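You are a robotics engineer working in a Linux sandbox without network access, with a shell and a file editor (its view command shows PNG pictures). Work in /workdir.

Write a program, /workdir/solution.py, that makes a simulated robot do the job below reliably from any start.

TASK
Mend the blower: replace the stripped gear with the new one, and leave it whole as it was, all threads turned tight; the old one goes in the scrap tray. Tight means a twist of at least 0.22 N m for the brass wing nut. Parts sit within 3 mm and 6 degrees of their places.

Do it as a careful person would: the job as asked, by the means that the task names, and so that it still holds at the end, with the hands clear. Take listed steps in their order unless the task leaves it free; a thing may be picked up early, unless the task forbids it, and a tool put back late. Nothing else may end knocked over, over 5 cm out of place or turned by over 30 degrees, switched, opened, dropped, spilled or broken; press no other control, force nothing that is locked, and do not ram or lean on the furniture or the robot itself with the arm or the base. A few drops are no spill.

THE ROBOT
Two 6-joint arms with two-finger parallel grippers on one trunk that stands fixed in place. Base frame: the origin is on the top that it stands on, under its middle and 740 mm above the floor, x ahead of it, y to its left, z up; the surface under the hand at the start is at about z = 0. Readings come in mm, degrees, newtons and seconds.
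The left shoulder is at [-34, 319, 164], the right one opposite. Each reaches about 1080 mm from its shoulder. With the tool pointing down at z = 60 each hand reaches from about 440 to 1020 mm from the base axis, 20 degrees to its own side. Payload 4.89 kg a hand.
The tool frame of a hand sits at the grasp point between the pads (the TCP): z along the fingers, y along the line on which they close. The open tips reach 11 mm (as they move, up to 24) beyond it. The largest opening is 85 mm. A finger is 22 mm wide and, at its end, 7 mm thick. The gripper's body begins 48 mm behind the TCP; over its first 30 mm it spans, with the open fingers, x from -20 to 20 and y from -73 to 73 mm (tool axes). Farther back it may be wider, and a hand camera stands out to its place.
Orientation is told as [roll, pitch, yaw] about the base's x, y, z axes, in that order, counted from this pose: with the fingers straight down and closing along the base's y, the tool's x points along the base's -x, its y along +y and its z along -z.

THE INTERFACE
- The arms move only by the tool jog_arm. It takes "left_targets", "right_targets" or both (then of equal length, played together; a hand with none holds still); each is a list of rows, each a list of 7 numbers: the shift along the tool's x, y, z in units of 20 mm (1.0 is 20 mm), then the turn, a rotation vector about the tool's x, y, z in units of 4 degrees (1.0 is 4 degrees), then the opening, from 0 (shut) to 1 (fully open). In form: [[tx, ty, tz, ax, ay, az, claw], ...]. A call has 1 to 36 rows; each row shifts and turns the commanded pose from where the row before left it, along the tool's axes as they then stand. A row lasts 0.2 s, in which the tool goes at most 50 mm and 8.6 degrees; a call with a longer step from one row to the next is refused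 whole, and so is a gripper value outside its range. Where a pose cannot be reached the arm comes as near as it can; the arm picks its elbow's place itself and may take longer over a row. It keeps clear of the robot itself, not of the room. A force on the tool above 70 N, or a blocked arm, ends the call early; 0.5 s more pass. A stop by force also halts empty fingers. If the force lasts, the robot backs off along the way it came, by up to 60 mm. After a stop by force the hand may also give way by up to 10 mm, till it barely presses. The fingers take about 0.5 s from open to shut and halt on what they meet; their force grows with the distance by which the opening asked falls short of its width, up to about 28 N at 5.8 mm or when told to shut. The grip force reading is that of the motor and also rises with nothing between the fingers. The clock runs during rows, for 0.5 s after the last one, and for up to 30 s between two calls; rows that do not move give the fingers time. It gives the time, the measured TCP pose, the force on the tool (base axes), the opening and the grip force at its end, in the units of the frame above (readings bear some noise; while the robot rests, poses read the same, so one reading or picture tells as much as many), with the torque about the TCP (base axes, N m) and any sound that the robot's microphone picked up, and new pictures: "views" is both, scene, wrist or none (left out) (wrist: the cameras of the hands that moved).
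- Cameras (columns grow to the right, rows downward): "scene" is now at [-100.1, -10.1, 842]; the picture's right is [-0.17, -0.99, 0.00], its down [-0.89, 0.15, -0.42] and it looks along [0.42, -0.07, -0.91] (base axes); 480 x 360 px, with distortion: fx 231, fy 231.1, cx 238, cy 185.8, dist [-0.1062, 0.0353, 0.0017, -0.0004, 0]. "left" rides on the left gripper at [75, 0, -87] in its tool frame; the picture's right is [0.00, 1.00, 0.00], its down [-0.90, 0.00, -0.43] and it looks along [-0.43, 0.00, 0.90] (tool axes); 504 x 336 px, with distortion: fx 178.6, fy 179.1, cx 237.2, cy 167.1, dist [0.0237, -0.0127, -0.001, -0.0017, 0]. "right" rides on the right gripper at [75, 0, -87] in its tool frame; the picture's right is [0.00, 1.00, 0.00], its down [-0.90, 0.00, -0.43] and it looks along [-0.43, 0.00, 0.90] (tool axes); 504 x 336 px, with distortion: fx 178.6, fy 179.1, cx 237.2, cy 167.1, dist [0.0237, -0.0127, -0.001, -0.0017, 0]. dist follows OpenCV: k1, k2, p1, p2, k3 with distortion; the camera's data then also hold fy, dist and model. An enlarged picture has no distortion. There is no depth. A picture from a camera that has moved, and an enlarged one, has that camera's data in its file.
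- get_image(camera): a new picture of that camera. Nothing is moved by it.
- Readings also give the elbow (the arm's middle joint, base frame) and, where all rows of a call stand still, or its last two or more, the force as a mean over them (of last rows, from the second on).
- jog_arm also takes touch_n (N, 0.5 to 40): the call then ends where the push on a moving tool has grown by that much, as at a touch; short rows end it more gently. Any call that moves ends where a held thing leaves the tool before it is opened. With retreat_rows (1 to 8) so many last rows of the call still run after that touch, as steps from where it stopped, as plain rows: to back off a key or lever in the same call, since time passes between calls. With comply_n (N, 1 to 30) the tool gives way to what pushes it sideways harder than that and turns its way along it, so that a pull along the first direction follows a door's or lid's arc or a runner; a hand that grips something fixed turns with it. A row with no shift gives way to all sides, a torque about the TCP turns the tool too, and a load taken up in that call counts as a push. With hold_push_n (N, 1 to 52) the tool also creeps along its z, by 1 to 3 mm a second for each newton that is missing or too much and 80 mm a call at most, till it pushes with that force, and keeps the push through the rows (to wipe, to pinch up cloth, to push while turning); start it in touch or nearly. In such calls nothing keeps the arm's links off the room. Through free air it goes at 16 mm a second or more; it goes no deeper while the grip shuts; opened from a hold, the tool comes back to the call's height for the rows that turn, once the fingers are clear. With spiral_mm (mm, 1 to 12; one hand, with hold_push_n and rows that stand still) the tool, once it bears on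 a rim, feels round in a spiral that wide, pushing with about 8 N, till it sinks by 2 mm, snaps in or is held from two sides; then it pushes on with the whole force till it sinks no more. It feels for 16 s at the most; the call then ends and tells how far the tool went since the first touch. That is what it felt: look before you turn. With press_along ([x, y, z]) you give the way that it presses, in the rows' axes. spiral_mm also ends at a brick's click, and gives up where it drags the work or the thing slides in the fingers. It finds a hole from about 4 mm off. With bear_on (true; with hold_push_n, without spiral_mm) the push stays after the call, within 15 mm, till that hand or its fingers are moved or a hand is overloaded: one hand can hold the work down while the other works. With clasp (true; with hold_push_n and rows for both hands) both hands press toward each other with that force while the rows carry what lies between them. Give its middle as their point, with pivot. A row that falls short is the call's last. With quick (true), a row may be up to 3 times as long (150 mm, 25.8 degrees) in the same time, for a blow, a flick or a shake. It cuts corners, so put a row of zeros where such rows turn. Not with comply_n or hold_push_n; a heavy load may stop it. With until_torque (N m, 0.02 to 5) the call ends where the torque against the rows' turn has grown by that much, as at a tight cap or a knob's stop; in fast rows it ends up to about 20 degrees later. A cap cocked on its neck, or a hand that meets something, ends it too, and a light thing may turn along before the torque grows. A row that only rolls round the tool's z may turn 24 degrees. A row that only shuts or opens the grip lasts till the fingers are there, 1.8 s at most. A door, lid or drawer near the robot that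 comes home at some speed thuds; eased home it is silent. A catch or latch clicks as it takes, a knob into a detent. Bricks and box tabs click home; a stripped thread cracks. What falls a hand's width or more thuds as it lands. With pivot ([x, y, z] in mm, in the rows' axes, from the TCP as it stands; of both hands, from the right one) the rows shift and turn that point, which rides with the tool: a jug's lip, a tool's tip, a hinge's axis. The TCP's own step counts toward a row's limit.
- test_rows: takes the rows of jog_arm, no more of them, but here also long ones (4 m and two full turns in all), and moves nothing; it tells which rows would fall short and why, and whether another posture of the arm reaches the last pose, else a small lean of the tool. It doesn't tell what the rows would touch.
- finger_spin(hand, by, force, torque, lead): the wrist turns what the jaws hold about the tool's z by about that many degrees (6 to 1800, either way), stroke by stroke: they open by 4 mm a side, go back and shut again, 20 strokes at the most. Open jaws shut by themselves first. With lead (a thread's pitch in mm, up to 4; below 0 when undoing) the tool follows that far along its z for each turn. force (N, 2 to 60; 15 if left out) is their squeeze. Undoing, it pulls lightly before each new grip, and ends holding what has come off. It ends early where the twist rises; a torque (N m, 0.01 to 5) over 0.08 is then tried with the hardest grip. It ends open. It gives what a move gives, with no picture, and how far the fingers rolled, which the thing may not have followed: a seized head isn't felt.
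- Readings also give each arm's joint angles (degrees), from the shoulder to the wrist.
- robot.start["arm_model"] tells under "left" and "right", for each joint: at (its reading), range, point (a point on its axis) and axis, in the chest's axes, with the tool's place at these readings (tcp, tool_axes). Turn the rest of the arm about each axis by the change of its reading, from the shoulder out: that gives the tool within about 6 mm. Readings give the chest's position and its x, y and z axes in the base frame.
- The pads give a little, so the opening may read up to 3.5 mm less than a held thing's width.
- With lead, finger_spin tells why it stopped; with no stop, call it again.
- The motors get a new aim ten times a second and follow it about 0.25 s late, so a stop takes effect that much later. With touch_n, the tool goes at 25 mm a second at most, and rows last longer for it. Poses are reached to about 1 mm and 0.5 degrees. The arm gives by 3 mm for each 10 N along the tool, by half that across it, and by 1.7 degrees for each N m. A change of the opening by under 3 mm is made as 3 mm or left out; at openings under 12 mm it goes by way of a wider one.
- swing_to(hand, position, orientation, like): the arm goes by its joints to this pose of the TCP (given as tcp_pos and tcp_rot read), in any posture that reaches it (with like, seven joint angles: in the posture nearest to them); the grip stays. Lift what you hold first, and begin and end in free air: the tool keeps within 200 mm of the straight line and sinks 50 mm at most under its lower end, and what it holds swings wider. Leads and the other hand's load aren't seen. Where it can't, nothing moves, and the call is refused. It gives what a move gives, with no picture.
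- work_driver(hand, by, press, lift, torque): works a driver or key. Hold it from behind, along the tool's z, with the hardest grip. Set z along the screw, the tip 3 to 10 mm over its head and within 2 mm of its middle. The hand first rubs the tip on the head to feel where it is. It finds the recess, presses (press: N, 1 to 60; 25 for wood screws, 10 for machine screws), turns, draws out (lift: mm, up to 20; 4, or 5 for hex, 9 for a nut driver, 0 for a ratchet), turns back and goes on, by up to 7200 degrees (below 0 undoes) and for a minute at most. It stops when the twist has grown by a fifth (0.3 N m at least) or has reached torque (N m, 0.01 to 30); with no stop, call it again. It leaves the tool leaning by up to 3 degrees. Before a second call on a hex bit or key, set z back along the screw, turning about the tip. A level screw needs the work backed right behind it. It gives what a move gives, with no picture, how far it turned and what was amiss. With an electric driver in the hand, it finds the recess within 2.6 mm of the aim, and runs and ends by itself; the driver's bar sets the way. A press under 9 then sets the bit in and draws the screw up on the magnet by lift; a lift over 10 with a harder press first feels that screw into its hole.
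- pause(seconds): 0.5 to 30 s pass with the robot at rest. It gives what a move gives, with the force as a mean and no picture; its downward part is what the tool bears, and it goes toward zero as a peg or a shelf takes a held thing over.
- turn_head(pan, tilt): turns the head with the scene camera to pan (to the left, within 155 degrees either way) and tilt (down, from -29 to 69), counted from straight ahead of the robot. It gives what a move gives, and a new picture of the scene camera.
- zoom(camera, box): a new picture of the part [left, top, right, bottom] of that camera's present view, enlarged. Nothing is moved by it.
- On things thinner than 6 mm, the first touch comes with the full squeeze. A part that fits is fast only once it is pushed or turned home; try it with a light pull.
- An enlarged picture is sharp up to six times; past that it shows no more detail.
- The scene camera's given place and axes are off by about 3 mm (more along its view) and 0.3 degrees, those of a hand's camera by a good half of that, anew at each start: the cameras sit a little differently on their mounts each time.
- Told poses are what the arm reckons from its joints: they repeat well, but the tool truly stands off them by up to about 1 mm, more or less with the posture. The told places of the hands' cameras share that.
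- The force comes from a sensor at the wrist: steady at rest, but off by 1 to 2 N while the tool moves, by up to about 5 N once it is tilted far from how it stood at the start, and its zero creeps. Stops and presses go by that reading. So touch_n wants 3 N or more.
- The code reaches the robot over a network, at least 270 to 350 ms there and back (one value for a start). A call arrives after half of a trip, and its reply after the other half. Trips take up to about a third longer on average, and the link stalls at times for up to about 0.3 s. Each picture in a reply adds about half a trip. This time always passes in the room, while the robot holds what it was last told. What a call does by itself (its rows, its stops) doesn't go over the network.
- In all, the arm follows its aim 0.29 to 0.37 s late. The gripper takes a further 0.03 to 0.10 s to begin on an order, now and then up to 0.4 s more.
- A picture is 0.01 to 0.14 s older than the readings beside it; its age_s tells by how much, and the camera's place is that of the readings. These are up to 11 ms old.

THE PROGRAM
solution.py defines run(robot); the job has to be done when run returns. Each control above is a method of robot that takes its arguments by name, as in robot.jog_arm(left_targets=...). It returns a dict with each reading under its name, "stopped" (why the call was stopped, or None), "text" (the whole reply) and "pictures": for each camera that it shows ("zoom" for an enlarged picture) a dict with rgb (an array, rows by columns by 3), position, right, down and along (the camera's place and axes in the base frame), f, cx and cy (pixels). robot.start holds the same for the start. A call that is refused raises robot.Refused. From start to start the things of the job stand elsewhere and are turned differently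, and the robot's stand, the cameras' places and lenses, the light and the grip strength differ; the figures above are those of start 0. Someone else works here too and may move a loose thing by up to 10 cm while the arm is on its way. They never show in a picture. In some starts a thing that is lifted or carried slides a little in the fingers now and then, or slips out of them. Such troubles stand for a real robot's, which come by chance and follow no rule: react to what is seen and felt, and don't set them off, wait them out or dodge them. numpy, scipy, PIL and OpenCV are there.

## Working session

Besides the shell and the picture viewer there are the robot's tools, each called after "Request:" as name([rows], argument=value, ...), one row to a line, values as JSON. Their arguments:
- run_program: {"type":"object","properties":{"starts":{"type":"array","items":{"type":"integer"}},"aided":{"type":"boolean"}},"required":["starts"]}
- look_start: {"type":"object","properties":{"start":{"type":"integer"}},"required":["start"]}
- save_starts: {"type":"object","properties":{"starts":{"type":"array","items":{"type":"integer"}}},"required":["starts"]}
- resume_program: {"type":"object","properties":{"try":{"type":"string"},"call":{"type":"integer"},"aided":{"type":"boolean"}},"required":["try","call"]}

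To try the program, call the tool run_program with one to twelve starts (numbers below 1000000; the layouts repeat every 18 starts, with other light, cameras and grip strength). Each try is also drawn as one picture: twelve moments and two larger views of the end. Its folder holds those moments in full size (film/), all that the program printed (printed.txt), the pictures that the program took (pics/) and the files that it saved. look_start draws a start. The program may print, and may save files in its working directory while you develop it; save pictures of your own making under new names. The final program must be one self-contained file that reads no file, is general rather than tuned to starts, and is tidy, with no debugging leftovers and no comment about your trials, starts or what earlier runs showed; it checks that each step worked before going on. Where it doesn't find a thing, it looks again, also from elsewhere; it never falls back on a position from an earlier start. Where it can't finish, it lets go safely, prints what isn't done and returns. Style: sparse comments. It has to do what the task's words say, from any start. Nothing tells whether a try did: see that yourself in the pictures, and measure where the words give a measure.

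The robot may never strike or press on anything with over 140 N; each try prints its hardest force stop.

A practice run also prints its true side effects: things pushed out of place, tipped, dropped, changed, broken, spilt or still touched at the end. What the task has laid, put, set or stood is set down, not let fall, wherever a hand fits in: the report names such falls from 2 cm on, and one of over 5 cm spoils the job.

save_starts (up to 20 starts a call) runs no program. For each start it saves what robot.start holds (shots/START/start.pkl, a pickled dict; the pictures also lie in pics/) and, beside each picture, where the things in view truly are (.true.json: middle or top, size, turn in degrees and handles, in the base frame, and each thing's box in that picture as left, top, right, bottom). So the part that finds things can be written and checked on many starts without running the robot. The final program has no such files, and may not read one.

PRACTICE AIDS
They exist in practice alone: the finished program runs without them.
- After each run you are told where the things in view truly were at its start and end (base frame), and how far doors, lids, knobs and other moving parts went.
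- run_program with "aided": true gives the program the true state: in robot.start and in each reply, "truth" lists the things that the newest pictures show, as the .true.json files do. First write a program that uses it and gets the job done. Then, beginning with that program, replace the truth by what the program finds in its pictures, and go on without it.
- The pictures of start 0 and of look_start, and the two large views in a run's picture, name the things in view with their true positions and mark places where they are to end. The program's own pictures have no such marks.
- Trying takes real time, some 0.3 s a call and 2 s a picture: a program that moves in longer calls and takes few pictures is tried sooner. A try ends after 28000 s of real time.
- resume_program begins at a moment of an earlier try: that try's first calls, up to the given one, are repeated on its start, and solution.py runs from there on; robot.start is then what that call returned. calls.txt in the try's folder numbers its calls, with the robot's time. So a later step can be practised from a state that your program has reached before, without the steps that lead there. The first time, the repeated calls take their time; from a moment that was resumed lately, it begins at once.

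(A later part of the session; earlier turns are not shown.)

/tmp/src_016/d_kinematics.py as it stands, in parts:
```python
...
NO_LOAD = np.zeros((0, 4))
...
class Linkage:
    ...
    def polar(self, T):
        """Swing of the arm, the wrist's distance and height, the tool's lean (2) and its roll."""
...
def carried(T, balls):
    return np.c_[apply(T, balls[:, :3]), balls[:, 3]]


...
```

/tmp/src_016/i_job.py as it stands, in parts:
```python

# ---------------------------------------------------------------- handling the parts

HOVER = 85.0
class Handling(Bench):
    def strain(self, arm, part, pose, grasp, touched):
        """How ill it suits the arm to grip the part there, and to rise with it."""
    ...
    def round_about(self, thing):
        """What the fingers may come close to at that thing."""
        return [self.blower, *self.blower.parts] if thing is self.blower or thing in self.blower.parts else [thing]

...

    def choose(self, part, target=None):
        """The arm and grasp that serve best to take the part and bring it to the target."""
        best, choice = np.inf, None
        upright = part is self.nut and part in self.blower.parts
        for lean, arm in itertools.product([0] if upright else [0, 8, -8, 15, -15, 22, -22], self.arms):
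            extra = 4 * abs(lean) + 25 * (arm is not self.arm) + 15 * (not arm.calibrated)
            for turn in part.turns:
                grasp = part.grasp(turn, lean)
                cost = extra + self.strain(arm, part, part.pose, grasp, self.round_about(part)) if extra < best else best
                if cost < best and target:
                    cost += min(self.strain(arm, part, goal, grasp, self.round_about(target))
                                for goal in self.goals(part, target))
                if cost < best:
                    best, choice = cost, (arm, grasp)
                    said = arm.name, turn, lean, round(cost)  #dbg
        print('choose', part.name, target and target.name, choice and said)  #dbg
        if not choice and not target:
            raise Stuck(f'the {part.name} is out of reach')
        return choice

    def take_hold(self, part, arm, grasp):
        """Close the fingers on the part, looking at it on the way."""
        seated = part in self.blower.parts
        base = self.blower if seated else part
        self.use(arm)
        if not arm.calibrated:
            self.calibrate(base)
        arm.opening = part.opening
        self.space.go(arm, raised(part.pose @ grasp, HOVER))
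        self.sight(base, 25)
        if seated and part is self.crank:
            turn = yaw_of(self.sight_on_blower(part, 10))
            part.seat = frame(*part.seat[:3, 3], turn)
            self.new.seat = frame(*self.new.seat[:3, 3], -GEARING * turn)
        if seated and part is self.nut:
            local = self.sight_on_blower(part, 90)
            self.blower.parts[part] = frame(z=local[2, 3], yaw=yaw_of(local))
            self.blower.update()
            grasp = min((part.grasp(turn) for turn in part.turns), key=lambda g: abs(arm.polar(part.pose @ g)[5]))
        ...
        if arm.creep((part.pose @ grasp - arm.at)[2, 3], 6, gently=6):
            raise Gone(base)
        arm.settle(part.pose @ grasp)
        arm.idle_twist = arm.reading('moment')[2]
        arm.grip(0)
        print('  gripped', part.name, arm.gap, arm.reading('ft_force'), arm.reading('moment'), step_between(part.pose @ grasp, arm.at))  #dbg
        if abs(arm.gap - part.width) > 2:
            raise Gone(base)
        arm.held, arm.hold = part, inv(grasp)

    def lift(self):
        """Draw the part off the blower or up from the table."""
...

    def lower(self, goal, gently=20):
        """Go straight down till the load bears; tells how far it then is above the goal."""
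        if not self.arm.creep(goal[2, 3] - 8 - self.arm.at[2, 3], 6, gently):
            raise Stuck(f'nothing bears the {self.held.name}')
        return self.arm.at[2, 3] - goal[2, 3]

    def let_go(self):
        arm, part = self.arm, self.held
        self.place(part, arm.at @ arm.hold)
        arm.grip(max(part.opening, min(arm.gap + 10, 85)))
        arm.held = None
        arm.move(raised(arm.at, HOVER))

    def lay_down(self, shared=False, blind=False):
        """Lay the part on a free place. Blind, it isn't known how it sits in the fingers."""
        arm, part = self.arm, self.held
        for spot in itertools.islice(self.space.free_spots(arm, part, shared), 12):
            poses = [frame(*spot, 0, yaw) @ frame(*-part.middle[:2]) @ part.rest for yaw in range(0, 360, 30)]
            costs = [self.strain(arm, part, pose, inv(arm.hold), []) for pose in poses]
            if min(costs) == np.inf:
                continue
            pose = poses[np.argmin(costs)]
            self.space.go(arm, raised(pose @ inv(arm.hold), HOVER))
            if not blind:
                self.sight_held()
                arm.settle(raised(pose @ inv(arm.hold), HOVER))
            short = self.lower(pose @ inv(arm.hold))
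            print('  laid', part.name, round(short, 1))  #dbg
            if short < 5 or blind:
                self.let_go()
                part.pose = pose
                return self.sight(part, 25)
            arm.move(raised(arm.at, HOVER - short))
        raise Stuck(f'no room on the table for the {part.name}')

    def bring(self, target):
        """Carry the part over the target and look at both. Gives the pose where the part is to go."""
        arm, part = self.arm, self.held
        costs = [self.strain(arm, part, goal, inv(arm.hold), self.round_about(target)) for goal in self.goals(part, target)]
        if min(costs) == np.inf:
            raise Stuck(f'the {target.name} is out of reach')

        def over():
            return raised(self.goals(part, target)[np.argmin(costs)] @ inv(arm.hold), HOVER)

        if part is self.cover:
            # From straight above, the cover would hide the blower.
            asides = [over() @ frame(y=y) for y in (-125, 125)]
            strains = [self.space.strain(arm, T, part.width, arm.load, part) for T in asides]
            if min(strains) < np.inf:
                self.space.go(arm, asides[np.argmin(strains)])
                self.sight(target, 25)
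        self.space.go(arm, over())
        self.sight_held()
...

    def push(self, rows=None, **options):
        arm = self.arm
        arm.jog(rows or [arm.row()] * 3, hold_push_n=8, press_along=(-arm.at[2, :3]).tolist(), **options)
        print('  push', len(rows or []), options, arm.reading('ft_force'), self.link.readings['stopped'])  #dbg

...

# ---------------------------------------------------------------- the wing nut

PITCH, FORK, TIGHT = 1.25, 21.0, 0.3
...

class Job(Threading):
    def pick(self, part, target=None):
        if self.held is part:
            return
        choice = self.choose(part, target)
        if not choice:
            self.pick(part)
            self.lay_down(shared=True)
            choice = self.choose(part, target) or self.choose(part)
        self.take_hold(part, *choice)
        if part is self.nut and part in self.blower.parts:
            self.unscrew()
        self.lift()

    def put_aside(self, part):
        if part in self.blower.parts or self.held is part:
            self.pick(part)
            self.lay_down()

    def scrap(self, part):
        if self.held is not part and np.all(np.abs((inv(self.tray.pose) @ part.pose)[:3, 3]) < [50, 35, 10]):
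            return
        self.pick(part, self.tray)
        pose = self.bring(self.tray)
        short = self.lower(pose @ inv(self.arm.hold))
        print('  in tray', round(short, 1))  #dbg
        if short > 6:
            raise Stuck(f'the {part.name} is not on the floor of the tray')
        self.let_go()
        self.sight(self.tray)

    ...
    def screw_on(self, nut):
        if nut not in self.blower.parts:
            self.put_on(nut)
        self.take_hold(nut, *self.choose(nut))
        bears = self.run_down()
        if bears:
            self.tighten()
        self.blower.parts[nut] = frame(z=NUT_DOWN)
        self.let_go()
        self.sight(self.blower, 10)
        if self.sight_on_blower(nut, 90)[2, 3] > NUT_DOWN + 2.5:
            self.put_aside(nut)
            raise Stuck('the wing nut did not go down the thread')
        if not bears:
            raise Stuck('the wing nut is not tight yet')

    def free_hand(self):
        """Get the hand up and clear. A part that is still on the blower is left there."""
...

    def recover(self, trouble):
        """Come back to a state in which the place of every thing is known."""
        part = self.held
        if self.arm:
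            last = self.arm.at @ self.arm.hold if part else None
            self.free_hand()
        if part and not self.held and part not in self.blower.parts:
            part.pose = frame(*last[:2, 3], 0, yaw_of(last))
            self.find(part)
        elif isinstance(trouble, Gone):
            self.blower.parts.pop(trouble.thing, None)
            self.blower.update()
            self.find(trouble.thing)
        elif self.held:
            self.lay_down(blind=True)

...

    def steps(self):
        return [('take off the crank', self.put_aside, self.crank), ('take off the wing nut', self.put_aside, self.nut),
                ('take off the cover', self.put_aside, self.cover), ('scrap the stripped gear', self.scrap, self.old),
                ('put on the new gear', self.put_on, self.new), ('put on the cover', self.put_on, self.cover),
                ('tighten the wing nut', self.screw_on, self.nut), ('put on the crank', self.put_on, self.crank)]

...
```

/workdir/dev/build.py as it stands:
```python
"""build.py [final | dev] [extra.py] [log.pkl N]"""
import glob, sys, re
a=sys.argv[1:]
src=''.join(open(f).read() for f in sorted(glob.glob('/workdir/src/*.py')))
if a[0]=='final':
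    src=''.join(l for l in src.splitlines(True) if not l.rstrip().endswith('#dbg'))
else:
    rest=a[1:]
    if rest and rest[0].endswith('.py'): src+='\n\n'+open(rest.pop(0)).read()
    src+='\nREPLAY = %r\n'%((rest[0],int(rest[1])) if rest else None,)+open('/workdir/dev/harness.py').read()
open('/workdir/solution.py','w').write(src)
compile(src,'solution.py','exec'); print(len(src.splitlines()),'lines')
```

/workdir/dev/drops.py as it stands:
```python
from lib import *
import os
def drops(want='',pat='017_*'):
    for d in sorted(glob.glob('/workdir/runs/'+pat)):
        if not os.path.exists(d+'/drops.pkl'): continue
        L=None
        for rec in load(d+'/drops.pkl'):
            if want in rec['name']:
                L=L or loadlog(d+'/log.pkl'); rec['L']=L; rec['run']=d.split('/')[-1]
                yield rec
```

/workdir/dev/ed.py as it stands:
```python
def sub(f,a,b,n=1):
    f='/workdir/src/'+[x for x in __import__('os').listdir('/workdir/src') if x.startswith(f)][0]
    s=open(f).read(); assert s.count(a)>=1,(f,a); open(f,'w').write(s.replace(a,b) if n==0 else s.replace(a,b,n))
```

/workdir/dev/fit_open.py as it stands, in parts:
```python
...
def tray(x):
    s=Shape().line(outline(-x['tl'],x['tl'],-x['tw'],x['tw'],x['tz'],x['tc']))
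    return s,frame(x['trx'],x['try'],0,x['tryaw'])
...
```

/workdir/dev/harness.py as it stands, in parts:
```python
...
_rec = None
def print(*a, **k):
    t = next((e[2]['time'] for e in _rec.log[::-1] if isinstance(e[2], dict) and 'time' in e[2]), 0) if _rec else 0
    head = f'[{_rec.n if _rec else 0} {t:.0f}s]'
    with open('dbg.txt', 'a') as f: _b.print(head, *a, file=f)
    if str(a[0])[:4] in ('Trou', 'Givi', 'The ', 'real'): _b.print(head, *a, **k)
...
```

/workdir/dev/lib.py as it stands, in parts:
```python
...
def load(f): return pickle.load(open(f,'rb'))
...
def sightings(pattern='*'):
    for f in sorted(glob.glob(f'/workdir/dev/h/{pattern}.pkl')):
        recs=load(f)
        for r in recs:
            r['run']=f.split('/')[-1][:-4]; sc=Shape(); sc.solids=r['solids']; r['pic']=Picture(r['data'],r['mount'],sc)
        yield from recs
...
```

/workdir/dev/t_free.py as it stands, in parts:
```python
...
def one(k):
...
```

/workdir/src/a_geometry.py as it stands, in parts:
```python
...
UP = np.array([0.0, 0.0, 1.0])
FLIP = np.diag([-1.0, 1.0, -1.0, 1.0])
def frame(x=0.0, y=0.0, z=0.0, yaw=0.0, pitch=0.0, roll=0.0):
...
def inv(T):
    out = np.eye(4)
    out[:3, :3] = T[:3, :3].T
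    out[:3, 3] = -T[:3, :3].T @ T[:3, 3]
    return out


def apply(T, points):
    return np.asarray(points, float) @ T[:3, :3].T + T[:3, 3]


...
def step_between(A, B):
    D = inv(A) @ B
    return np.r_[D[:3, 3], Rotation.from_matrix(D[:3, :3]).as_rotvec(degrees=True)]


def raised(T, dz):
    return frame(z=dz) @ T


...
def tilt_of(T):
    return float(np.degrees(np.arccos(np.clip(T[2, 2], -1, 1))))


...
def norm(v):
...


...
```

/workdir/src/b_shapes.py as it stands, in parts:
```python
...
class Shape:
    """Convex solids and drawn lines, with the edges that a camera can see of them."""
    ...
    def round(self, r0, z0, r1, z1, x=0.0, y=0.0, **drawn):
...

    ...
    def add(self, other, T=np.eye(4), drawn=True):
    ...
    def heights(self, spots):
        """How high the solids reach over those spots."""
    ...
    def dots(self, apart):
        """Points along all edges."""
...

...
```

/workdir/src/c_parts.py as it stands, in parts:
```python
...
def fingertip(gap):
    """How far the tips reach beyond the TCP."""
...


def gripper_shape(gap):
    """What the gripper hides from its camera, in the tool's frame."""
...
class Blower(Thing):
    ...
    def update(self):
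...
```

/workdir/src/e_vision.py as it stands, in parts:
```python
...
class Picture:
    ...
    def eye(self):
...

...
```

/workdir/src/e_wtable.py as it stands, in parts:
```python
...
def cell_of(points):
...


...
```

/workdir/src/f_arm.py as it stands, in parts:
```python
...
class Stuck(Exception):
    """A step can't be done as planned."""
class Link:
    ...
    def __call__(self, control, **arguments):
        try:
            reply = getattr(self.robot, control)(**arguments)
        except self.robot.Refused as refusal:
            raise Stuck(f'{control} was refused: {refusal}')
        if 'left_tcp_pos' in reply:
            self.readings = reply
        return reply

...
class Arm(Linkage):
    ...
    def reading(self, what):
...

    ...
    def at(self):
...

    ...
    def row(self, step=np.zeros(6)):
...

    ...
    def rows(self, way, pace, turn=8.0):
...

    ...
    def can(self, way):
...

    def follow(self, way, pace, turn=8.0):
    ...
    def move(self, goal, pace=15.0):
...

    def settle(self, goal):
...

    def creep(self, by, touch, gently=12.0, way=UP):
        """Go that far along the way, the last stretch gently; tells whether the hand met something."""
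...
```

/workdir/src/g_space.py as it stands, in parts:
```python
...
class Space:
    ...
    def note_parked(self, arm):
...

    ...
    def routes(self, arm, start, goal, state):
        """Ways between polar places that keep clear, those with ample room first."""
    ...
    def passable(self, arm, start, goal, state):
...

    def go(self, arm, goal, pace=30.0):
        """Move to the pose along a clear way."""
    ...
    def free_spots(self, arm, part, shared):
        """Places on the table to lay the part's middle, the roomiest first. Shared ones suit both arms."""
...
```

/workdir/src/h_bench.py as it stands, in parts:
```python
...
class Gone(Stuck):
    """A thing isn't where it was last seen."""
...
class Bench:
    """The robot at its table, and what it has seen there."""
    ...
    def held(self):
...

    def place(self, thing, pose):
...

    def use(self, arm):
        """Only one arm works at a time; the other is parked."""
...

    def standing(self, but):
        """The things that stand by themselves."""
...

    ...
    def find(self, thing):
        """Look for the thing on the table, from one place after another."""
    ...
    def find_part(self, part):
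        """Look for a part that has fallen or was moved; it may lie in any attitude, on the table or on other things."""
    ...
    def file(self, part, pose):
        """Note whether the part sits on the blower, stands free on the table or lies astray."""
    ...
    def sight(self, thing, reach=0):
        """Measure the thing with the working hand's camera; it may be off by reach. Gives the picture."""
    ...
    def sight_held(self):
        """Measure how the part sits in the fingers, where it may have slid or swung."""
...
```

```bash
cd /workdir && cat dev/ed.py && cat > /tmp/e1.py <<'EOF'
import sys; sys.path.insert(0,'/workdir/dev')
from ed import sub
sub('a_','import itertools\n','import functools\nimport itertools\n')

# ---- space
sub('g_','''    def go(self, arm, goal, pace=30.0):
        """Move to the pose along a clear way."""
        for way in itertools.islice(self.routes(arm, arm.polar(arm.at), arm.polar(goal), arm.state), 6):
            if arm.can(way):
                print('  go', arm.name, np.round(goal[:3, 3]), np.round(way[-1]), len(way), round(max(w[2] for w in way) - 78))  #dbg
                return arm.follow(way, pace)
            print('  refused way', [np.round(w) for w in way])  #dbg
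        raise Stuck(f'no clear way for the {arm.name} arm')
''','''    def go(self, arm, goal, pace=30.0):
        """Move to the pose along a clear way; tells whether there is one."""
        for way in itertools.islice(self.routes(arm, arm.polar(arm.at), arm.polar(goal), arm.state), 6):
            if arm.can(way):
                print('  go', arm.name, np.round(goal[:3, 3]), np.round(way[-1]), len(way), round(max(w[2] for w in way) - 78))  #dbg
                arm.follow(way, pace)
                return True
            print('  refused way', [np.round(w) for w in way])  #dbg
        return False
''')
sub('g_','''            if norm(goal - start) < 12:
                break
            if self.passable(arm, arm.at, arm.pose(goal), arm.state):
                self.go(arm, arm.pose(goal), pace=45)
                break
        else:
            raise Stuck(f'no clear way to park the {arm.name} arm')
        self.note_parked(arm)
''','''            if norm(goal - start) < 12 or self.go(arm, arm.pose(goal), pace=45):
                return self.note_parked(arm)
        raise Stuck(f'no clear way to park the {arm.name} arm')
''')

# ---- bench
sub('h_','''                self.use(arm)
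                self.space.go(arm, pose)
                return True
''','''                self.use(arm)
                if self.space.go(arm, pose):
                    return True
''')
sub('h_','''            if pose is not None:
                self.space.go(arm, pose)
                pictures.append''','''            if pose is not None and self.space.go(arm, pose):
                pictures.append''')
sub('h_','''        self.find(self.blower)
''','''        self.seek(self.blower)
''')
sub('h_','''            self.find(thing)

    def find_leaflet''','''            self.seek(thing)

    def find_leaflet''')
sub('h_','''        """Look for the thing on the table, from one place after another."""''','''        """Look for the thing standing on the table, from one place after another; tells whether it was found."""''')
sub('h_','''                    return self.place(thing, pose)
        raise Stuck(f'the {thing.name} is nowhere to be seen')
''','''                    thing.astray = False
                    self.place(thing, pose)
                    return True
        return False
''')
sub('h_','''    def find_part(self, part):
        """Look for a part that has fallen or was moved; it may lie in any attitude, on the table or on other things."""
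        self.blower.parts.pop(part, None)
        self.blower.update()
        last''','''    def find_fallen(self, part):
        """Look for a part that may lie in any attitude, on the table or on other things."""
        last''')
sub('h_','''                return self.file(part, found)
        raise Stuck(f'the {part.name} is nowhere to be seen')
''','''                self.file(part, found)
                return True
        return False

    def seek(self, thing, fallen=False):
        self.blower.parts.pop(thing, None)
        self.blower.update()
        searches = [self.find]
        if thing in self.parts and thing.pose is not None:
            searches.insert(0 if fallen else 1, self.find_fallen)
        if not any(look_for(thing) for look_for in searches):
            raise Stuck(f'the {thing.name} is nowhere to be seen')
''')
sub('c_','''        self.rest = np.eye(4)
        self.pose = None
''','''        self.rest = np.eye(4)
        self.pose, self.astray = None, False
''')
sub('c_','''        self.astray = False

    def grasp''','''
    def grasp''')
sub('h_','''        self.arm = None
        self.old,''','''        self.arm, self.missed = None, []
        self.old,''')
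EOF
python /tmp/e1.py && cat > /tmp/e2.py <<'EOF'
import sys; sys.path.insert(0,'/workdir/dev')
from ed import sub
s=open('/workdir/src/i_job.py').read()
a=s.index('    def choose('); b=s.index('    def take_hold(')
s=s[:a]+'''    def reluctance(self, arm, tool):
        """What speaks against that hand: a change of arms, and grips like this one that went wrong."""
        alike = sum(one is arm and norm(step_between(tool, other)) < 15 for one, other in self.missed)
        return 25 * (arm is not self.arm) + 15 * (not arm.calibrated) + 80 * alike

    def carriage(self, arm, part, grasp, target, start):
        """The strain and index of the goals to which the arm can carry the part, the easiest first."""
        goals, state = self.goals(part, target), (part.width, carried(inv(grasp), part.balls), part)
        costs = [self.strain(arm, part, goal, grasp, self.round_about(target)) for goal in goals]
        for k in np.argsort(costs)[:4]:
            if costs[k] < np.inf and self.space.passable(arm, start, raised(goals[k] @ grasp, HOVER), state):
                yield costs[k], k

    def choose(self, part, target=None):
        """The arm and grasp that serve best to take the part and bring it to the target, if any do."""
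        best, choice = np.inf, None
        upright = part is self.nut and part in self.blower.parts
        for lean, arm, turn in itertools.product([0] if upright else [0, 8, -8, 15, -15, 22, -22], self.arms, part.turns):
            grasp = part.grasp(turn, lean)
            over = raised(part.pose @ grasp, HOVER)
            cost = 4 * abs(lean) + self.reluctance(arm, part.pose @ grasp)
            if cost < best:
                cost += self.strain(arm, part, part.pose, grasp, self.round_about(part))
            if cost < best and target:
                cost += next(self.carriage(arm, part, grasp, target, over), [np.inf])[0]
            if cost < best and self.space.passable(arm, arm.at, over, (part.opening, NO_LOAD, None)):
                best, choice = cost, (arm, grasp)
                said = arm.name, turn, lean, round(cost)  #dbg
        print('choose', part.name, target and target.name, choice and said)  #dbg
        return choice

    def reach_over(self, arm, tool, opening):
        self.missed.append((arm, tool))
        arm.opening = opening
        if not self.space.go(arm, raised(tool, HOVER)):
            raise Stuck(f'no clear way for the {arm.name} arm')

'''+s[b:]
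open('/workdir/src/i_job.py','w').write(s)
sub('i_','''        arm.opening = part.opening
        self.space.go(arm, raised(part.pose @ grasp, HOVER))
        self.sight(base, 25)
''','''        self.reach_over(arm, part.pose @ grasp, part.opening)
        self.sight(base, 25)
''')
sub('i_','''        arm.held, arm.hold = part, inv(grasp)
''','''        arm.held, arm.hold = part, inv(grasp)
        self.missed.pop()
''')
s=open('/workdir/src/i_job.py').read()
a=s.index('    def lay_down('); b=s.index('    def push(')
s=s[:a]+'''    def lay_down(self, shared=False, blind=False):
        """Lay the part on a free place. Blind, it isn't known well how it sits in the fingers."""
        arm, part = self.arm, self.held
        grasp, attitude = inv(arm.hold), setting(part, arm.hold, arm.gap)[1] if blind else part.rest
        attitude = frame(*-apply(attitude, part.middle)[:2]) @ attitude
        for spot in itertools.islice(self.space.free_spots(arm, part, shared), 20):
            poses = [frame(*spot, 0, yaw) @ attitude for yaw in range(0, 360, 30)]
            poses = [pose for pose in poses if self.space.table.bare[cell_of(apply(pose, part.corners))].min() > 8]
            ranked = sorted(((self.strain(arm, part, pose, grasp, []), pose) for pose in poses), key=lambda one: one[0])
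            pose = next((pose for cost, pose in ranked[:3]
                         if cost < np.inf and self.space.go(arm, raised(pose @ grasp, HOVER))), None)
            if pose is None:
                continue
            if not blind:
                self.sight_held()
                grasp = inv(arm.hold)
                arm.settle(raised(pose @ grasp, HOVER))
            short = self.lower(pose @ grasp, *((45, 25) if blind else ()))
            print('  laid', part.name, round(short, 1))  #dbg
            if short < 5 or blind:
                self.let_go()
                part.pose = pose
                return self.seek(part, fallen=True) if blind else self.sight(part, 25)
            arm.move(raised(arm.at, HOVER - short))
        raise Stuck(f'no room on the table for the {part.name}')

    def bring(self, target):
        """Carry the part over the target and look at both. Gives the pose where the part is to go."""
        arm, part = self.arm, self.held

        def over():
            return raised(self.goals(part, target)[k] @ inv(arm.hold), HOVER)

        for _, k in self.carriage(arm, part, inv(arm.hold), target, arm.at):
            if part is self.cover:
                # From straight above, the cover would hide the blower.
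                asides = [(self.space.strain(arm, T, *arm.state), T) for T in (over() @ frame(y=y) for y in (-125, 125))]
                if any(cost < np.inf and self.space.go(arm, T) for cost, T in sorted(asides, key=lambda one: one[0])):
                    self.sight(target, 25)
            if self.space.go(arm, over()):
                self.sight_held()
                if part is not self.cover:
                    self.sight(target, 25)
                arm.settle(over())
                return self.goals(part, target)[k]
        raise Stuck(f'the {target.name} is out of reach')

'''+s[b:]
open('/workdir/src/i_job.py','w').write(s)
sub('i_','''    def lower(self, goal, gently=20):''','''    def lower(self, goal, gently=20, beyond=8):''')
sub('i_','''goal[2, 3] - 8 - self.arm.at[2, 3]''','''goal[2, 3] - beyond - self.arm.at[2, 3]''')
sub('i_','''self.lower(pose @ grasp, *((45, 25) if blind else ()))''','''self.lower(pose @ grasp, 60, 30) if blind else self.lower(pose @ grasp)''')

sub('i_','''# ---------------------------------------------------------------- handling the parts
''','''# ---------------------------------------------------------------- gripping a part that lies anyhow

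SLANTS = np.array(list(itertools.product(np.arange(-45, 61, 7.5), (0, -15, 15, -30, 30))))
SLANTED = np.array([frame(pitch=lean, roll=side) @ FLIP for lean, side in SLANTS])
AWKWARD = np.abs(SLANTS) @ [0.15, 0.5]


@functools.lru_cache(maxsize=None)
def gripper_dots(gap):
    return gripper_shape(gap).dots(3)


def tilts(part, hold):
    """How far from upright the part is, for each slant of the tool."""
    return np.degrees(np.arccos(np.clip(SLANTED[:, 2, :3] @ (hold @ inv(part.rest))[:3, 2], -1, 1)))


def setting(part, hold, gap):
    """How ill the held part can be set upright on the table, and the pose in which that goes best."""
    lowest = (apply(hold, part.shape.corners) @ SLANTED[:, 2, :3].T).min(0)
    fall = np.maximum(0, lowest - (gripper_dots(round(gap)) @ SLANTED[:, 2, :3].T).min(0))
    costs = tilts(part, hold) + AWKWARD + fall ** 2 / 3
    k = costs.argmin()
    return costs[k], raised(SLANTED[k] @ hold, fall[k] - lowest[k])


class Relief:
    """The heights of what stands round a part, with and without it."""

    def __init__(self, part, others):
        self.dots = apply(part.pose, part.shape.dots(1.5))
        axis = np.arange(-part.radius - 110, part.radius + 110, 1.5)
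        spots = np.stack(np.meshgrid(axis, axis, indexing='ij'), -1) + self.dots[:, :2].mean(0)
        own, ground = (shape.heights(spots.reshape(-1, 2)).reshape(spots.shape[:2])
                       for shape in (Shape().add(part.shape, part.pose), others))
        self.corner, self.ground = spots[0, 0], cv2.dilate(ground, np.ones((3, 3))) + 1.5
        self.whole = np.maximum(self.ground, own)

    def lack(self, heights, tool, gap):
        """How much higher the gripper would have to be."""
        points = apply(tool, gripper_dots(round(gap)))
        i, j = np.clip(np.round((points[:, :2] - self.corner) / 1.5).astype(int), 0, len(heights) - 1).T
        return (heights[i, j] - points[:, 2]).max()

    def pinch(self, tips, spare):
        """The deepest grip at or above these tips: its flaw, the tool's pose and the width. None if it wouldn't hold."""
        for _ in range(4):
            x, y, z = apply(inv(tips), self.dots).T
            between = (np.abs(x) < 11) & (z < 0) & (z > -38)
            low, high = y[between].min(initial=1000), y[between].max(initial=-1000)
            width = high - low
            if not 10 < width < 85 - spare:
                return None
            tips = tips @ frame(y=(low + high) / 2)
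            tool = tips @ frame(z=-fingertip(width))
            lack = max(self.lack(self.ground, tool, width), self.lack(self.whole, tool, width + spare))
            if lack < 0.3:
                contacts = [np.c_[x, z][between & (np.abs(y - side) < 0.8)] for side in (low, high)]
                inset = min(np.minimum(11 - np.abs(spots[:, 0]), -spots[:, 1]).max() for spots in contacts)
                skew = cdist(*contacts).min() / width
                return (5 * max(0, 7 - inset) + 80 * skew, tool, width) if inset > 2.5 and skew < 0.45 else None
            tips = raised(tips, lack)
        return None


# ---------------------------------------------------------------- handling the parts
''')

sub('i_','''# ---------------------------------------------------------------- the wing nut
''','''# ---------------------------------------------------------------- picking up what has fallen

class Righting(Handling):
    def choose_pinch(self, part):
        """The arm, tool pose, width and opening that serve best to set the part upright."""
        others = Shape()
        for thing in self.standing(part):
            others.add(self.blower.rough if thing is self.blower else thing.shape, thing.pose, drawn=False)
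        relief = Relief(part, others)
        turned = [(awkward, frame(yaw=yaw) @ slant) for awkward, slant in zip(AWKWARD, SLANTED) for yaw in range(0, 360, 10)]
        hopes = [awkward + min(tilts(part, inv(T) @ part.pose) + AWKWARD) for awkward, T in turned]
        best, choice = np.inf, None
        for k, site, x, spare in itertools.product(np.argsort(hopes), apply(part.pose, part.sites), (0, -7, 7), (13, 7)):
            if hopes[k] + 25 > best:
                break
            grip = relief.pinch(frame(*site) @ turned[k][1] @ frame(x, 0, 11), spare)
            if not grip:
                continue
            flaw, tool, width = grip
            flaw += turned[k][0] + setting(part, inv(tool) @ part.pose, width)[0] + 15 * (spare < 10)
            for arm in self.arms:
                cost, over = flaw + self.reluctance(arm, tool) / 2, raised(tool, HOVER)
                if cost < best:
                    cost += max(self.space.strain(arm, T, width + spare, NO_LOAD, part, self.things) for T in (tool, over)) / 3
                if cost < best and self.space.passable(arm, arm.at, over, (width + spare, NO_LOAD, None)):
                    best, choice = cost, (arm, tool, width, width + spare)
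                    said = arm.name, SLANTS[k // 36], round(width), spare, 'hope', round(hopes[k]), 'grip', round(grip[0]), 'cost', round(cost)  #dbg
        if not choice:
            raise Stuck(f'the {part.name} lies where the fingers cannot take it')
        print('pinch', part.name, *said)  #dbg
        return choice

    def way_out(self, part):
        """How far and which way the part has to go to be out from under the gear case."""
        x, y, z = apply(inv(self.blower.pose) @ part.pose, part.shape.dots(3)).T
        under = (z < 44) & (x > 0) & (x < 106) & (np.abs(y) < 48)
        if not under.any():
            return 0.0, UP
        lengths = [112 - x[under].min(), 54 - y[under].min(), 54 + y[under].max()]
        return min(lengths), self.blower.pose[:3, :3] @ [(1, 0, 0.03), (0, 1, 0.03), (0, -1, 0.03)][np.argmin(lengths)]

    def pinch_up(self, part):
        arm, tool, width, opening = self.choose_pinch(part)
        self.use(arm)
        self.reach_over(arm, tool, opening)
        arm.settle(raised(tool, HOVER))
        if arm.creep(-HOVER, 6, gently=40) and (arm.at - tool)[2, 3] > 3:
            raise Gone(part)
        arm.grip(0)
        print('  pinched', part.name, round(width, 1), arm.gap, arm.reading('ft_force'), step_between(tool, arm.at))  #dbg
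        if arm.gap < max(3.5, width / 4):
            raise Gone(part)
        arm.held, arm.hold = part, inv(arm.at) @ part.pose
        length, way = self.way_out(part)
        if length and arm.creep(length, 9, gently=0, way=way) or arm.creep(HOVER, 9, gently=0):
            arm.creep(tool[2, 3] - arm.at[2, 3], 4, gently=HOVER)
            self.let_go(opening)
            raise Gone(part)
        self.missed.pop()

    def right(self, part):
        """Stand the part upright on a free place, turning it over in stages if need be."""
        for _ in range(5):
            self.pinch_up(part)
            self.lay_down(blind=True)
            if not part.astray:
                return
        raise Stuck(f'the {part.name} does not stand')


# ---------------------------------------------------------------- the wing nut
''')
sub('i_','''    def let_go(self):
        arm, part = self.arm, self.held
        self.place(part, arm.at @ arm.hold)
        arm.grip(max(part.opening, min(arm.gap + 10, 85)))
''','''    def let_go(self, opening=None):
        arm, part = self.arm, self.held
        self.place(part, arm.at @ arm.hold)
        arm.grip(opening or max(part.opening, min(arm.gap + 10, 85)))
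''')
sub('i_','''class Job(Threading):
    def pick(self, part, target=None):
        if self.held is part:
            return
        choice = self.choose(part, target)
        if not choice:
            self.pick(part)
            self.lay_down(shared=True)
            choice = self.choose(part, target) or self.choose(part)
        self.take_hold(part, *choice)
''','''class Job(Threading, Righting):
    def grab(self, part, target=None):
        """Take hold of the part, first moving it to a better place if no grasp serves where it is."""
        choice = self.choose(part, target)
        if not choice and (target or part not in self.blower.parts):
            if part in self.blower.parts or self.choose(part):
                self.pick(part)
                self.lay_down(shared=True)
            else:
                self.right(part)
            choice = self.choose(part, target) or self.choose(part)
        if not choice:
            raise Stuck(f'the {part.name} is out of reach')
        self.take_hold(part, *choice)

    def pick(self, part, target=None):
        if self.held is part:
            return
        self.grab(part, target)
''')
sub('i_','''    def scrap(self, part):
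        if self.held is not part and np.all(np.abs((inv(self.tray.pose) @ part.pose)[:3, 3]) < [50, 35, 10]):
            return
''','''    def scrapped(self, part):
        extent = np.abs(apply(inv(self.tray.pose) @ part.pose, part.shape.corners)).max(0)
        return part is self.old and self.held is not part and np.all(extent < [66, 51, 58])

    def scrap(self, part):
        if self.scrapped(part):
            return
''')
sub('i_','''        self.take_hold(nut, *self.choose(nut))
''','''        self.grab(nut)
''')
s=open('/workdir/src/i_job.py').read()
a=s.index('    def recover('); b=s.index('    def steps(')
s=s[:a]+'''    def recover(self, trouble, repeated):
        """Come back to a state in which the place of every thing is known, and every part is upright."""
        part = self.held
        if self.arm:
            last, slipped = self.arm.at @ self.arm.hold if part else None, self.arm.gap < 3
            self.free_hand()
        if part and slipped:
            part.pose = last
            self.seek(part, fallen=True)
        elif isinstance(trouble, Gone):
            thing = trouble.thing
            self.seek(thing, fallen=repeated or thing.astray or thing in self.blower.parts)
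        elif self.held:
            self.lay_down(blind=True)
        for part in self.parts:
            if part.astray and not self.held and not self.scrapped(part):
                self.right(part)

    def attempt(self, step, part):
        troubles = []
        while len(troubles) < 9:
            try:
                if troubles:
                    self.recover(troubles[-1], str(troubles[-1]) in map(str, troubles[:-1]))
                return step(part)
            except Stuck as trouble:
                print(f'Trouble: {trouble}.')
                troubles.append(trouble)
        raise troubles[-1]

'''+s[b:]
open('/workdir/src/i_job.py','w').write(s)
EOF
python /tmp/e2.py && python dev/build.py dev && cat dev/t_free.py && python - <<'EOF'
import sys; sys.path.insert(0,'/workdir/dev')
from lib import *
for n in ('nut','gear','crank'):
    d=load(f'/workdir/dev/fallen_{n}.pkl'); print(type(d), len(d)); print(d[0] if isinstance(d,list) else list(d.items())[0])
EOF
```

```text
def sub(f,a,b,n=1):
    f='/workdir/src/'+[x for x in __import__('os').listdir('/workdir/src') if x.startswith(f)][0]
    s=open(f).read(); assert s.count(a)>=1,(f,a); open(f,'w').write(s.replace(a,b) if n==0 else s.replace(a,b,n))
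2015 lines
from drops import *
from multiprocessing import Pool
cv2.setNumThreads(1)
SET={'wing nut':(18,180,(0,0,9),'gold'),'stripped gear':(15,180,(0,0,10),'brown'),'crank':(17,180,(83.4,0,38),'brown')}
def scene(rec,part):
    sc=Shape(); B=blower_of(rec)
    sc.add(B.rough,rec['things']['blower'])
    return sc
def one(k):
    rec=RECS[k]; L=rec['L']; part=part_named(rec['name']); step,mt,mark,col=SET[rec['name']]
    whole=Picture(list(L[rec['views'][0][0]-1][2]['pictures'].values())[0],rec['mount'])
    pics=[]
    for n,at,gap in rec['views'][1:] if rec['name']!='crank' else rec['views']:
        sc=scene(rec,part); sc.add(gripper_shape(gap),at,drawn=False)
        pics.append(Picture(L[n][2]['pictures']['zoom'],rec['mount'],sc))
    m=tints(whole,40)[col]; eye=whole.eye[:3,3]
    cs=[np.r_[CELLS[p].mean(0),40] for p in patches(m,60)]
    if rec['name']=='crank':
        known=[rec['things'][n][:3,3]+[0,0,10] for n in ('wing nut','new gear')]
        cs=[c for c in cs if min(norm(whole.pixels(c)-whole.pixels(q)) for q in known)>14]
        c=min(cs[:3],key=lambda c:norm(c[:2]-rec['last'][:2,3]))
    else:
        t=np.array(rec['truth']['centre']); c=min(cs,key=lambda c:norm(whole.pixels(c)-whole.pixels(t)))
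    ray=np.array([eye+(c-eye)*(z-eye[2])/(c[2]-eye[2]) for z in np.arange(5,135,5.)])
    shifts=np.array([np.r_[s,p[2]] for p in ray for s in grid(p,12,3)])
    turns=[A@frame(*-np.array(mark,float)) for A in attitudes(step,part.period,mt)]
    t0=time.time()
    pose,score=search_freely(pics,part.shape,turns,shifts,3)
    mid=apply(pose,part.middle)
    print(rec['run'],rec['name'],len(turns),len(shifts),'score',round(score,2),[round(evidence(p,part.shape,pose),2) for p in pics],'tilt',round(tilt_of(pose)),'err',mid-rec['truth']['centre'] if rec['name']!='crank' else mid,round(time.time()-t0),flush=True)
    return [label(overlay(p,[(part.shape,pose)]),f"{rec['run']} {score:.2f}") for p in pics[:2]],pose
RECS=list(drops(sys.argv[1]))
with Pool(2) as P: out=P.map(one,range(len(RECS)),1)
sheet([i for o,_ in out for i in o[:int(sys.argv[2])]],4)
pickle.dump({r['run']:o[1] for r,o in zip(RECS,out)},open(f'/workdir/dev/fallen_{sys.argv[1]}.pkl','wb'))
<class 'dict'> 11
('017_start0', array([[  -0.47,   -0.88,   -0.  ,  220.79],
       [   0.88,   -0.47,    0.01, -216.06],
       [  -0.01,    0.  ,    1.  ,  109.97],
       [   0.  ,    0.  ,    0.  ,    1.  ]]))
<class 'dict'> 6
('017_start1', array([[  0.59,  -0.6 ,   0.53, 322.05],
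       [ -0.69,  -0.05,   0.72, -88.54],
       [ -0.41,  -0.8 ,  -0.44,  83.07],
       [  0.  ,   0.  ,   0.  ,   1.  ]]))
<class 'dict'> 12
('017_start0', array([[  -0.92,    0.15,   -0.36,   50.66],
       [   0.36,    0.69,   -0.63, -508.17],
       [   0.15,   -0.71,   -0.69,   39.33],
       [   0.  ,    0.  ,    0.  ,    1.  ]]))
```

```bash
cd /workdir && cat > /tmp/e3.py <<'EOF'
import sys; sys.path.insert(0,'/workdir/dev')
from ed import sub
sub('c_','''self.pose, self.astray = None, False''','''self.pose, self.lost, self.astray = None, False, False''')
sub('h_','''    def seek(self, thing, fallen=False):
        self.blower.parts.pop(thing, None)
''','''    def seek(self, thing):
        thing.lost = True
        self.blower.parts.pop(thing, None)
''')
sub('h_','''searches.insert(0 if fallen else 1, self.find_fallen)''','''searches.insert(0 if thing.astray else 1, self.find_fallen)''')
sub('h_','''            raise Stuck(f'the {thing.name} is nowhere to be seen')
''','''            raise Stuck(f'the {thing.name} is nowhere to be seen')
        thing.lost = False
''')
sub('i_','''                part.pose = pose
                return self.seek(part, fallen=True) if blind else self.sight(part, 25)
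''','''                part.pose, part.astray = pose, blind
                return self.seek(part) if blind else self.sight(part, 25)
''')
s=open('/workdir/src/i_job.py').read()
a=s.index('    def recover('); b=s.index('    def attempt(')
s=s[:a]+'''    def recover(self, trouble, repeated):
        """Come back to a state in which the place of every thing is known, and every part is upright."""
        if isinstance(trouble, Gone):
            thing = trouble.thing
            thing.lost = True
            thing.astray |= thing in self.blower.parts or thing in self.parts and repeated
        elif self.held and self.arm.gap < 3:
            self.held.pose, self.held.lost, self.held.astray = self.arm.at @ self.arm.hold, True, True
        if self.arm:
            self.free_hand()
        if self.held and not any(thing.lost for thing in self.things):
            self.lay_down(blind=True)
        for thing in self.things:
            if thing.lost:
                self.seek(thing)
        for part in self.parts:
            if part.astray and not self.held and not self.scrapped(part):
                self.right(part)

'''+s[b:]
open('/workdir/src/i_job.py','w').write(s)
EOF
python /tmp/e3.py; cat > dev/t_pinch.py <<'EOF'
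from drops import *
from multiprocessing import Pool
import io, contextlib
cv2.setNumThreads(1)
def setup(rec,pose):
    L=rec['L']
    class R:
        Refused=Exception; start=L[0][2]
    J=Job(R); J.link.readings=L[5][2]
    for a in J.arms: J.space.note_parked(a)
    J.link.readings=L[rec['views'][-1][0]-1][2] if 'left_tcp_pos' in L[rec['views'][-1][0]-1][2] else L[5][2]
    J.arm=[a for a in J.arms if a.name==rec['arm']][0]; J.arm.calibrated=True
    for t in J.things: t.pose=rec['things'][t.name]
    by={t.name:t for t in J.things}
    J.blower.parts.clear(); J.blower.parts.update({by[n]:l for n,l in rec['parts'].items()}); J.blower.update()
    part=by[rec['name']]; part.pose=pose
    return J,part
def one(k):
    rec,pose=RECS[k]
    J,part=setup(rec,pose); f=io.StringIO(); t0=time.time()
    with contextlib.redirect_stdout(f):
        J.file(part,pose)
        if part.astray:
            try:
                arm,tool,width,opening=J.choose_pinch(part)
                c,T=setting(part,inv(tool)@part.pose,width)
                print('final tilt',round(tilt_of(T@inv(part.rest))),'out',round(J.way_out(part)[0]))
            except Stuck as e: print(e)
    print(rec['run'][4:],np.round(apply(inv(J.blower.pose)@pose,part.middle)),'tilt',round(tilt_of(pose)),f.getvalue().replace('\n',' | ').split(']',1)[1],round(time.time()-t0,1),flush=True)
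RECS=[]
for n in sys.argv[1:]:
    P=load(f'/workdir/dev/fallen_{n}.pkl')
    RECS+=[(r,P[r['run']]) for r in drops({'gear':'stripped'}.get(n,n)) if r['run'] in P]
with Pool(2) as P: P.map(one,range(len(RECS)),1)
EOF
cd dev && time python t_pinch.py nut gear crank
```

```text
multiprocessing.pool.RemoteTraceback: 
"""
Traceback (most recent call last):
  File "/workdir/dev/t_pinch.py", line 20, in one
    J,part=setup(rec,pose); f=io.StringIO(); t0=time.time()
           ~~~~~^^^^^^^^^^
  File "/workdir/dev/t_pinch.py", line 10, in setup
    for a in J.arms: J.space.note_parked(a)
                     ~~~~~~~~~~~~~~~~~~~^^^
  File "/workdir/src/g_space.py", line 16, in note_parked
    self.parked[arm] = np.vstack([arm.links(arm.polar(arm.at)), arm.foot, carried(arm.at, HAND),
                                                      ^^^^^^
  File "/workdir/src/f_arm.py", line 53, in at
    return frame(*self.reading('tcp_pos'), *self.reading('tcp_rot')[::-1]) @ FLIP
                  ~~~~~~~~~~~~^^^^^^^^^^^
  File "/workdir/src/f_arm.py", line 49, in reading
    return np.array(self.link.readings[f'{self.name}_{what}'], float)
                    ~~~~~~~~~~~~~~~~~~^^^^^^^^^^^^^^^^^^^^^^^
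KeyError: 'left_tcp_pos'
"""

The above exception was the direct cause of the following exception:

Traceback (most recent call last):
  File "/workdir/dev/t_pinch.py", line 34, in <module>
    with Pool(2) as P: P.map(one,range(len(RECS)),1)
                       ~~~~~^^^^^^^^^^^^^^^^^^^^^^^^
KeyError: 'left_tcp_pos'

real	0m13.551s
user	0m12.216s
sys	0m0.819s
```

```bash
cd /workdir/dev && python - <<'EOF'
s=open('t_pinch.py').read()
s=s.replace("J=Job(R); J.link.readings=L[5][2]","J=Job(R); rd=lambda n:next(e[2] for e in L[n::-1] if isinstance(e[2],dict) and 'left_tcp_pos' in e[2])\n    J.link.readings=rd([i for i,e in enumerate(L) if e[0]=='turn_head'][1])")
s=s.replace("L[rec['views'][-1][0]-1][2] if 'left_tcp_pos' in L[rec['views'][-1][0]-1][2] else L[5][2]","rd(rec['views'][-1][0])")
open('t_pinch.py','w').write(s)
EOF
time python t_pinch.py nut gear crank
```

```text
start0 [ -0.  -0. 120.] tilt 0  |  0.0
start1 [-31.   0. 100.] tilt 33  | pinch wing nut left [-15.   0.] 19 13 hope 9 grip 24 cost 33 | final tilt 4 out 0 |  0.6
start11 [-38. -17.  97.] tilt 0  | pinch wing nut left [0. 0.] 19 13 hope 0 grip 14 cost 14 | final tilt 0 out 0 |  0.9
start12 [-39. 187.   8.] tilt 101  | pinch wing nut left [-45.   0.] 40 13 hope 21 grip 18 cost 45 | final tilt 6 out 0 |  0.7
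start2 [ -64. -100.   13.] tilt 0  |  0.0
start3 [-52.  -6.  98.] tilt 179  | pinch wing nut right [-45.   0.] 19 13 hope 90 grip 2 cost 113 | final tilt 75 out 0 |  0.4
start5 [ 14.   7. 118.] tilt 48  | pinch wing nut left [30.  0.] 19 13 hope 10 grip 18 cost 31 | final tilt 3 out 0 |  0.5
start6 [70. 72. 10.] tilt 104  | pinch wing nut right [  0. -15.] 36 13 hope 73 grip 23 cost 99 | final tilt 60 out 0 |  3.4
start13 [ -75. -179.    8.] tilt 104  | pinch wing nut right [7.5 0. ] 41 13 hope 59 grip 10 cost 75 | final tilt 52 out 0 |  5.9
start8 [26. 30. 95.] tilt 103  | pinch wing nut right [60.  0.] 41 13 hope 21 grip 21 cost 43 | final tilt 5 out 0 |  0.6
start1 [-8. 26. 77.] tilt 116  | pinch stripped gear left [-45.   0.] 33 13 hope 29 grip 18 cost 54 | final tilt 20 out 0 |  1.0
start12 [ -23. -117.   12.] tilt 0  |  0.0
start13 [-55.  42.  94.] tilt 0  | pinch stripped gear left [0. 0.] 49 13 hope 0 grip 1 cost 23 | final tilt 0 out 0 |  0.9
start2 [40. 15. 83.] tilt 123  | pinch stripped gear right [-37.5   0. ] 26 13 hope 40 grip 22 cost 63 | final tilt 25 out 0 |  0.8
start9 [ 6. 26. 97.] tilt 78  | pinch wing nut right [  0. -15.] 37 13 hope 48 grip 22 cost 76 | final tilt 39 out 0 |  4.9
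start3 [-44. 129.  14.] tilt 179  | pinch stripped gear left [-45.   0.] 49 13 hope 90 grip 2 cost 101 | final tilt 74 out 0 |  1.1
start6 [19.  7. 90.] tilt 111  | pinch stripped gear left [60.  0.] 49 13 hope 24 grip 1 cost 45 | final tilt 8 out 0 |  1.5
start1 [249. -77. 117.] tilt 32  | pinch crank right [22.5  0. ] 23 13 hope 9 grip 2 cost 33 | final tilt 4 out 0 |  2.1
start10 [ 83.  98. -29.] tilt 87  | pinch crank left [-7.5  0. ] 20 13 hope 35 grip 9 cost 44 | final tilt 25 out 0 |  2.5
start11 [ 40. -27. 115.] tilt 5  | pinch crank left [0. 0.] 24 13 hope 1 grip 17 cost 23 | final tilt 1 out 0 |  0.6
start12 [181.  42.  10.] tilt 88  | pinch crank left [-15.  15.] 22 13 hope 31 grip 17 cost 49 | final tilt 13 out 0 |  1.0
start13 [ -26. -338.  100.] tilt 104  | the crank lies where the fingers cannot take it |  174.5
start2 [267. -39.  -5.] tilt 15  | pinch crank right [15.  0.] 23 13 hope 6 grip 0 cost 8 | final tilt 4 out 0 |  0.6
start3 [127.  -3. -23.] tilt 91  | pinch crank left [60.  0.] 23 13 hope 17 grip 7 cost 34 | final tilt 2 out 17 |  0.6
start5 [231.  60.  10.] tilt 87  | pinch crank left [-30.   0.] 24 13 hope 17 grip 24 cost 43 | final tilt 3 out 0 |  0.7
start6 [ 65. 183.  13.] tilt 88  | pinch crank right [-22.5   0. ] 23 13 hope 21 grip 2 cost 23 | final tilt 8 out 0 |  1.2
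start8 [161.  58.  11.] tilt 89  | pinch crank right [-30.   0.] 22 13 hope 21 grip 3 cost 23 | final tilt 7 out 0 |  0.6
start9 [ 82.  42. 113.] tilt 7  | pinch crank right [0. 0.] 14 13 hope 2 grip 1 cost 6 | final tilt 2 out 0 |  0.8
start0 [ 274. -248.   25.] tilt 133  | the crank lies where the fingers cannot take it |  195.6
real	3m37.467s
user	5m38.067s
sys	0m1.692s
```

```bash
cd /workdir && python - <<'EOF'
import sys; sys.path.insert(0,'/workdir/dev')
from ed import sub
sub('i_','''        if not choice:
            raise Stuck(f'the {part.name} lies where''','''        if not choice:
            part.lost = True
            raise Stuck(f'the {part.name} lies where''')
EOF
cat > dev/x_slip.py <<'EOF'
_jog, _run0, _box = Arm.jog, run, {}
def _slipjog(self, rows, **options):
    part = self.held
    if part and self.opening == 0 and self.gap > 3 and not part.astray and _box['left'].get(part.name, 0) > 0 and not (part.name == 'wing nut' and part in _box['job'].blower.parts):
        hits = np.nonzero(_box['rng'].random(len(rows)) < 1 / 55)[0]
        if len(hits) and 'hold_push_n' not in options:
            if hits[0]:
                stopped = _jog(self, rows[:hits[0]], **options)
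                if stopped: return stopped
            _box['left'][part.name] -= 1
            print('Trouble DROP', part.name, np.round((inv(_box['job'].blower.pose) @ self.at @ self.hold)[:3, 3]))
            self.opening = min(85, self.gap + 9)
            _jog(self, [self.row()] * 3)
            self.opening = 0
            return _jog(self, [self.row()] * 2) or _jog(self, rows[hits[0]:], **options)
    return _jog(self, rows, **options)
Arm.jog = _slipjog
_init = Job.__init__
def _init2(self, robot):
    _init(self, robot)
    rng = np.random.default_rng(int(robot.start['pictures']['scene']['rgb'].astype(np.int64).sum()) % 100000)
    _box.update(job=self, rng=rng, left={p.name: int(rng.random() < (0.4 if p is self.cover else 0.75)) for p in self.parts})
Job.__init__ = _init2
_file = Bench.file
def _file2(self, part, pose):
    for e in _rec.log[::-1][:4]:
        for t in (e[2].get('truth', []) if isinstance(e[2], dict) else []):
            if part.name in t['name']:
                print('truth', part.name, 'err', np.round(apply(pose, part.middle) - np.array(t.get('centre') or t.get('top')), 1), {k: v for k, v in t.items() if k not in ('name', 'box')})
                return _file(self, part, pose)
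    return _file(self, part, pose)
Bench.file = _file2
EOF
python dev/build.py dev dev/x_slip.py
```

```text
2053 lines
```

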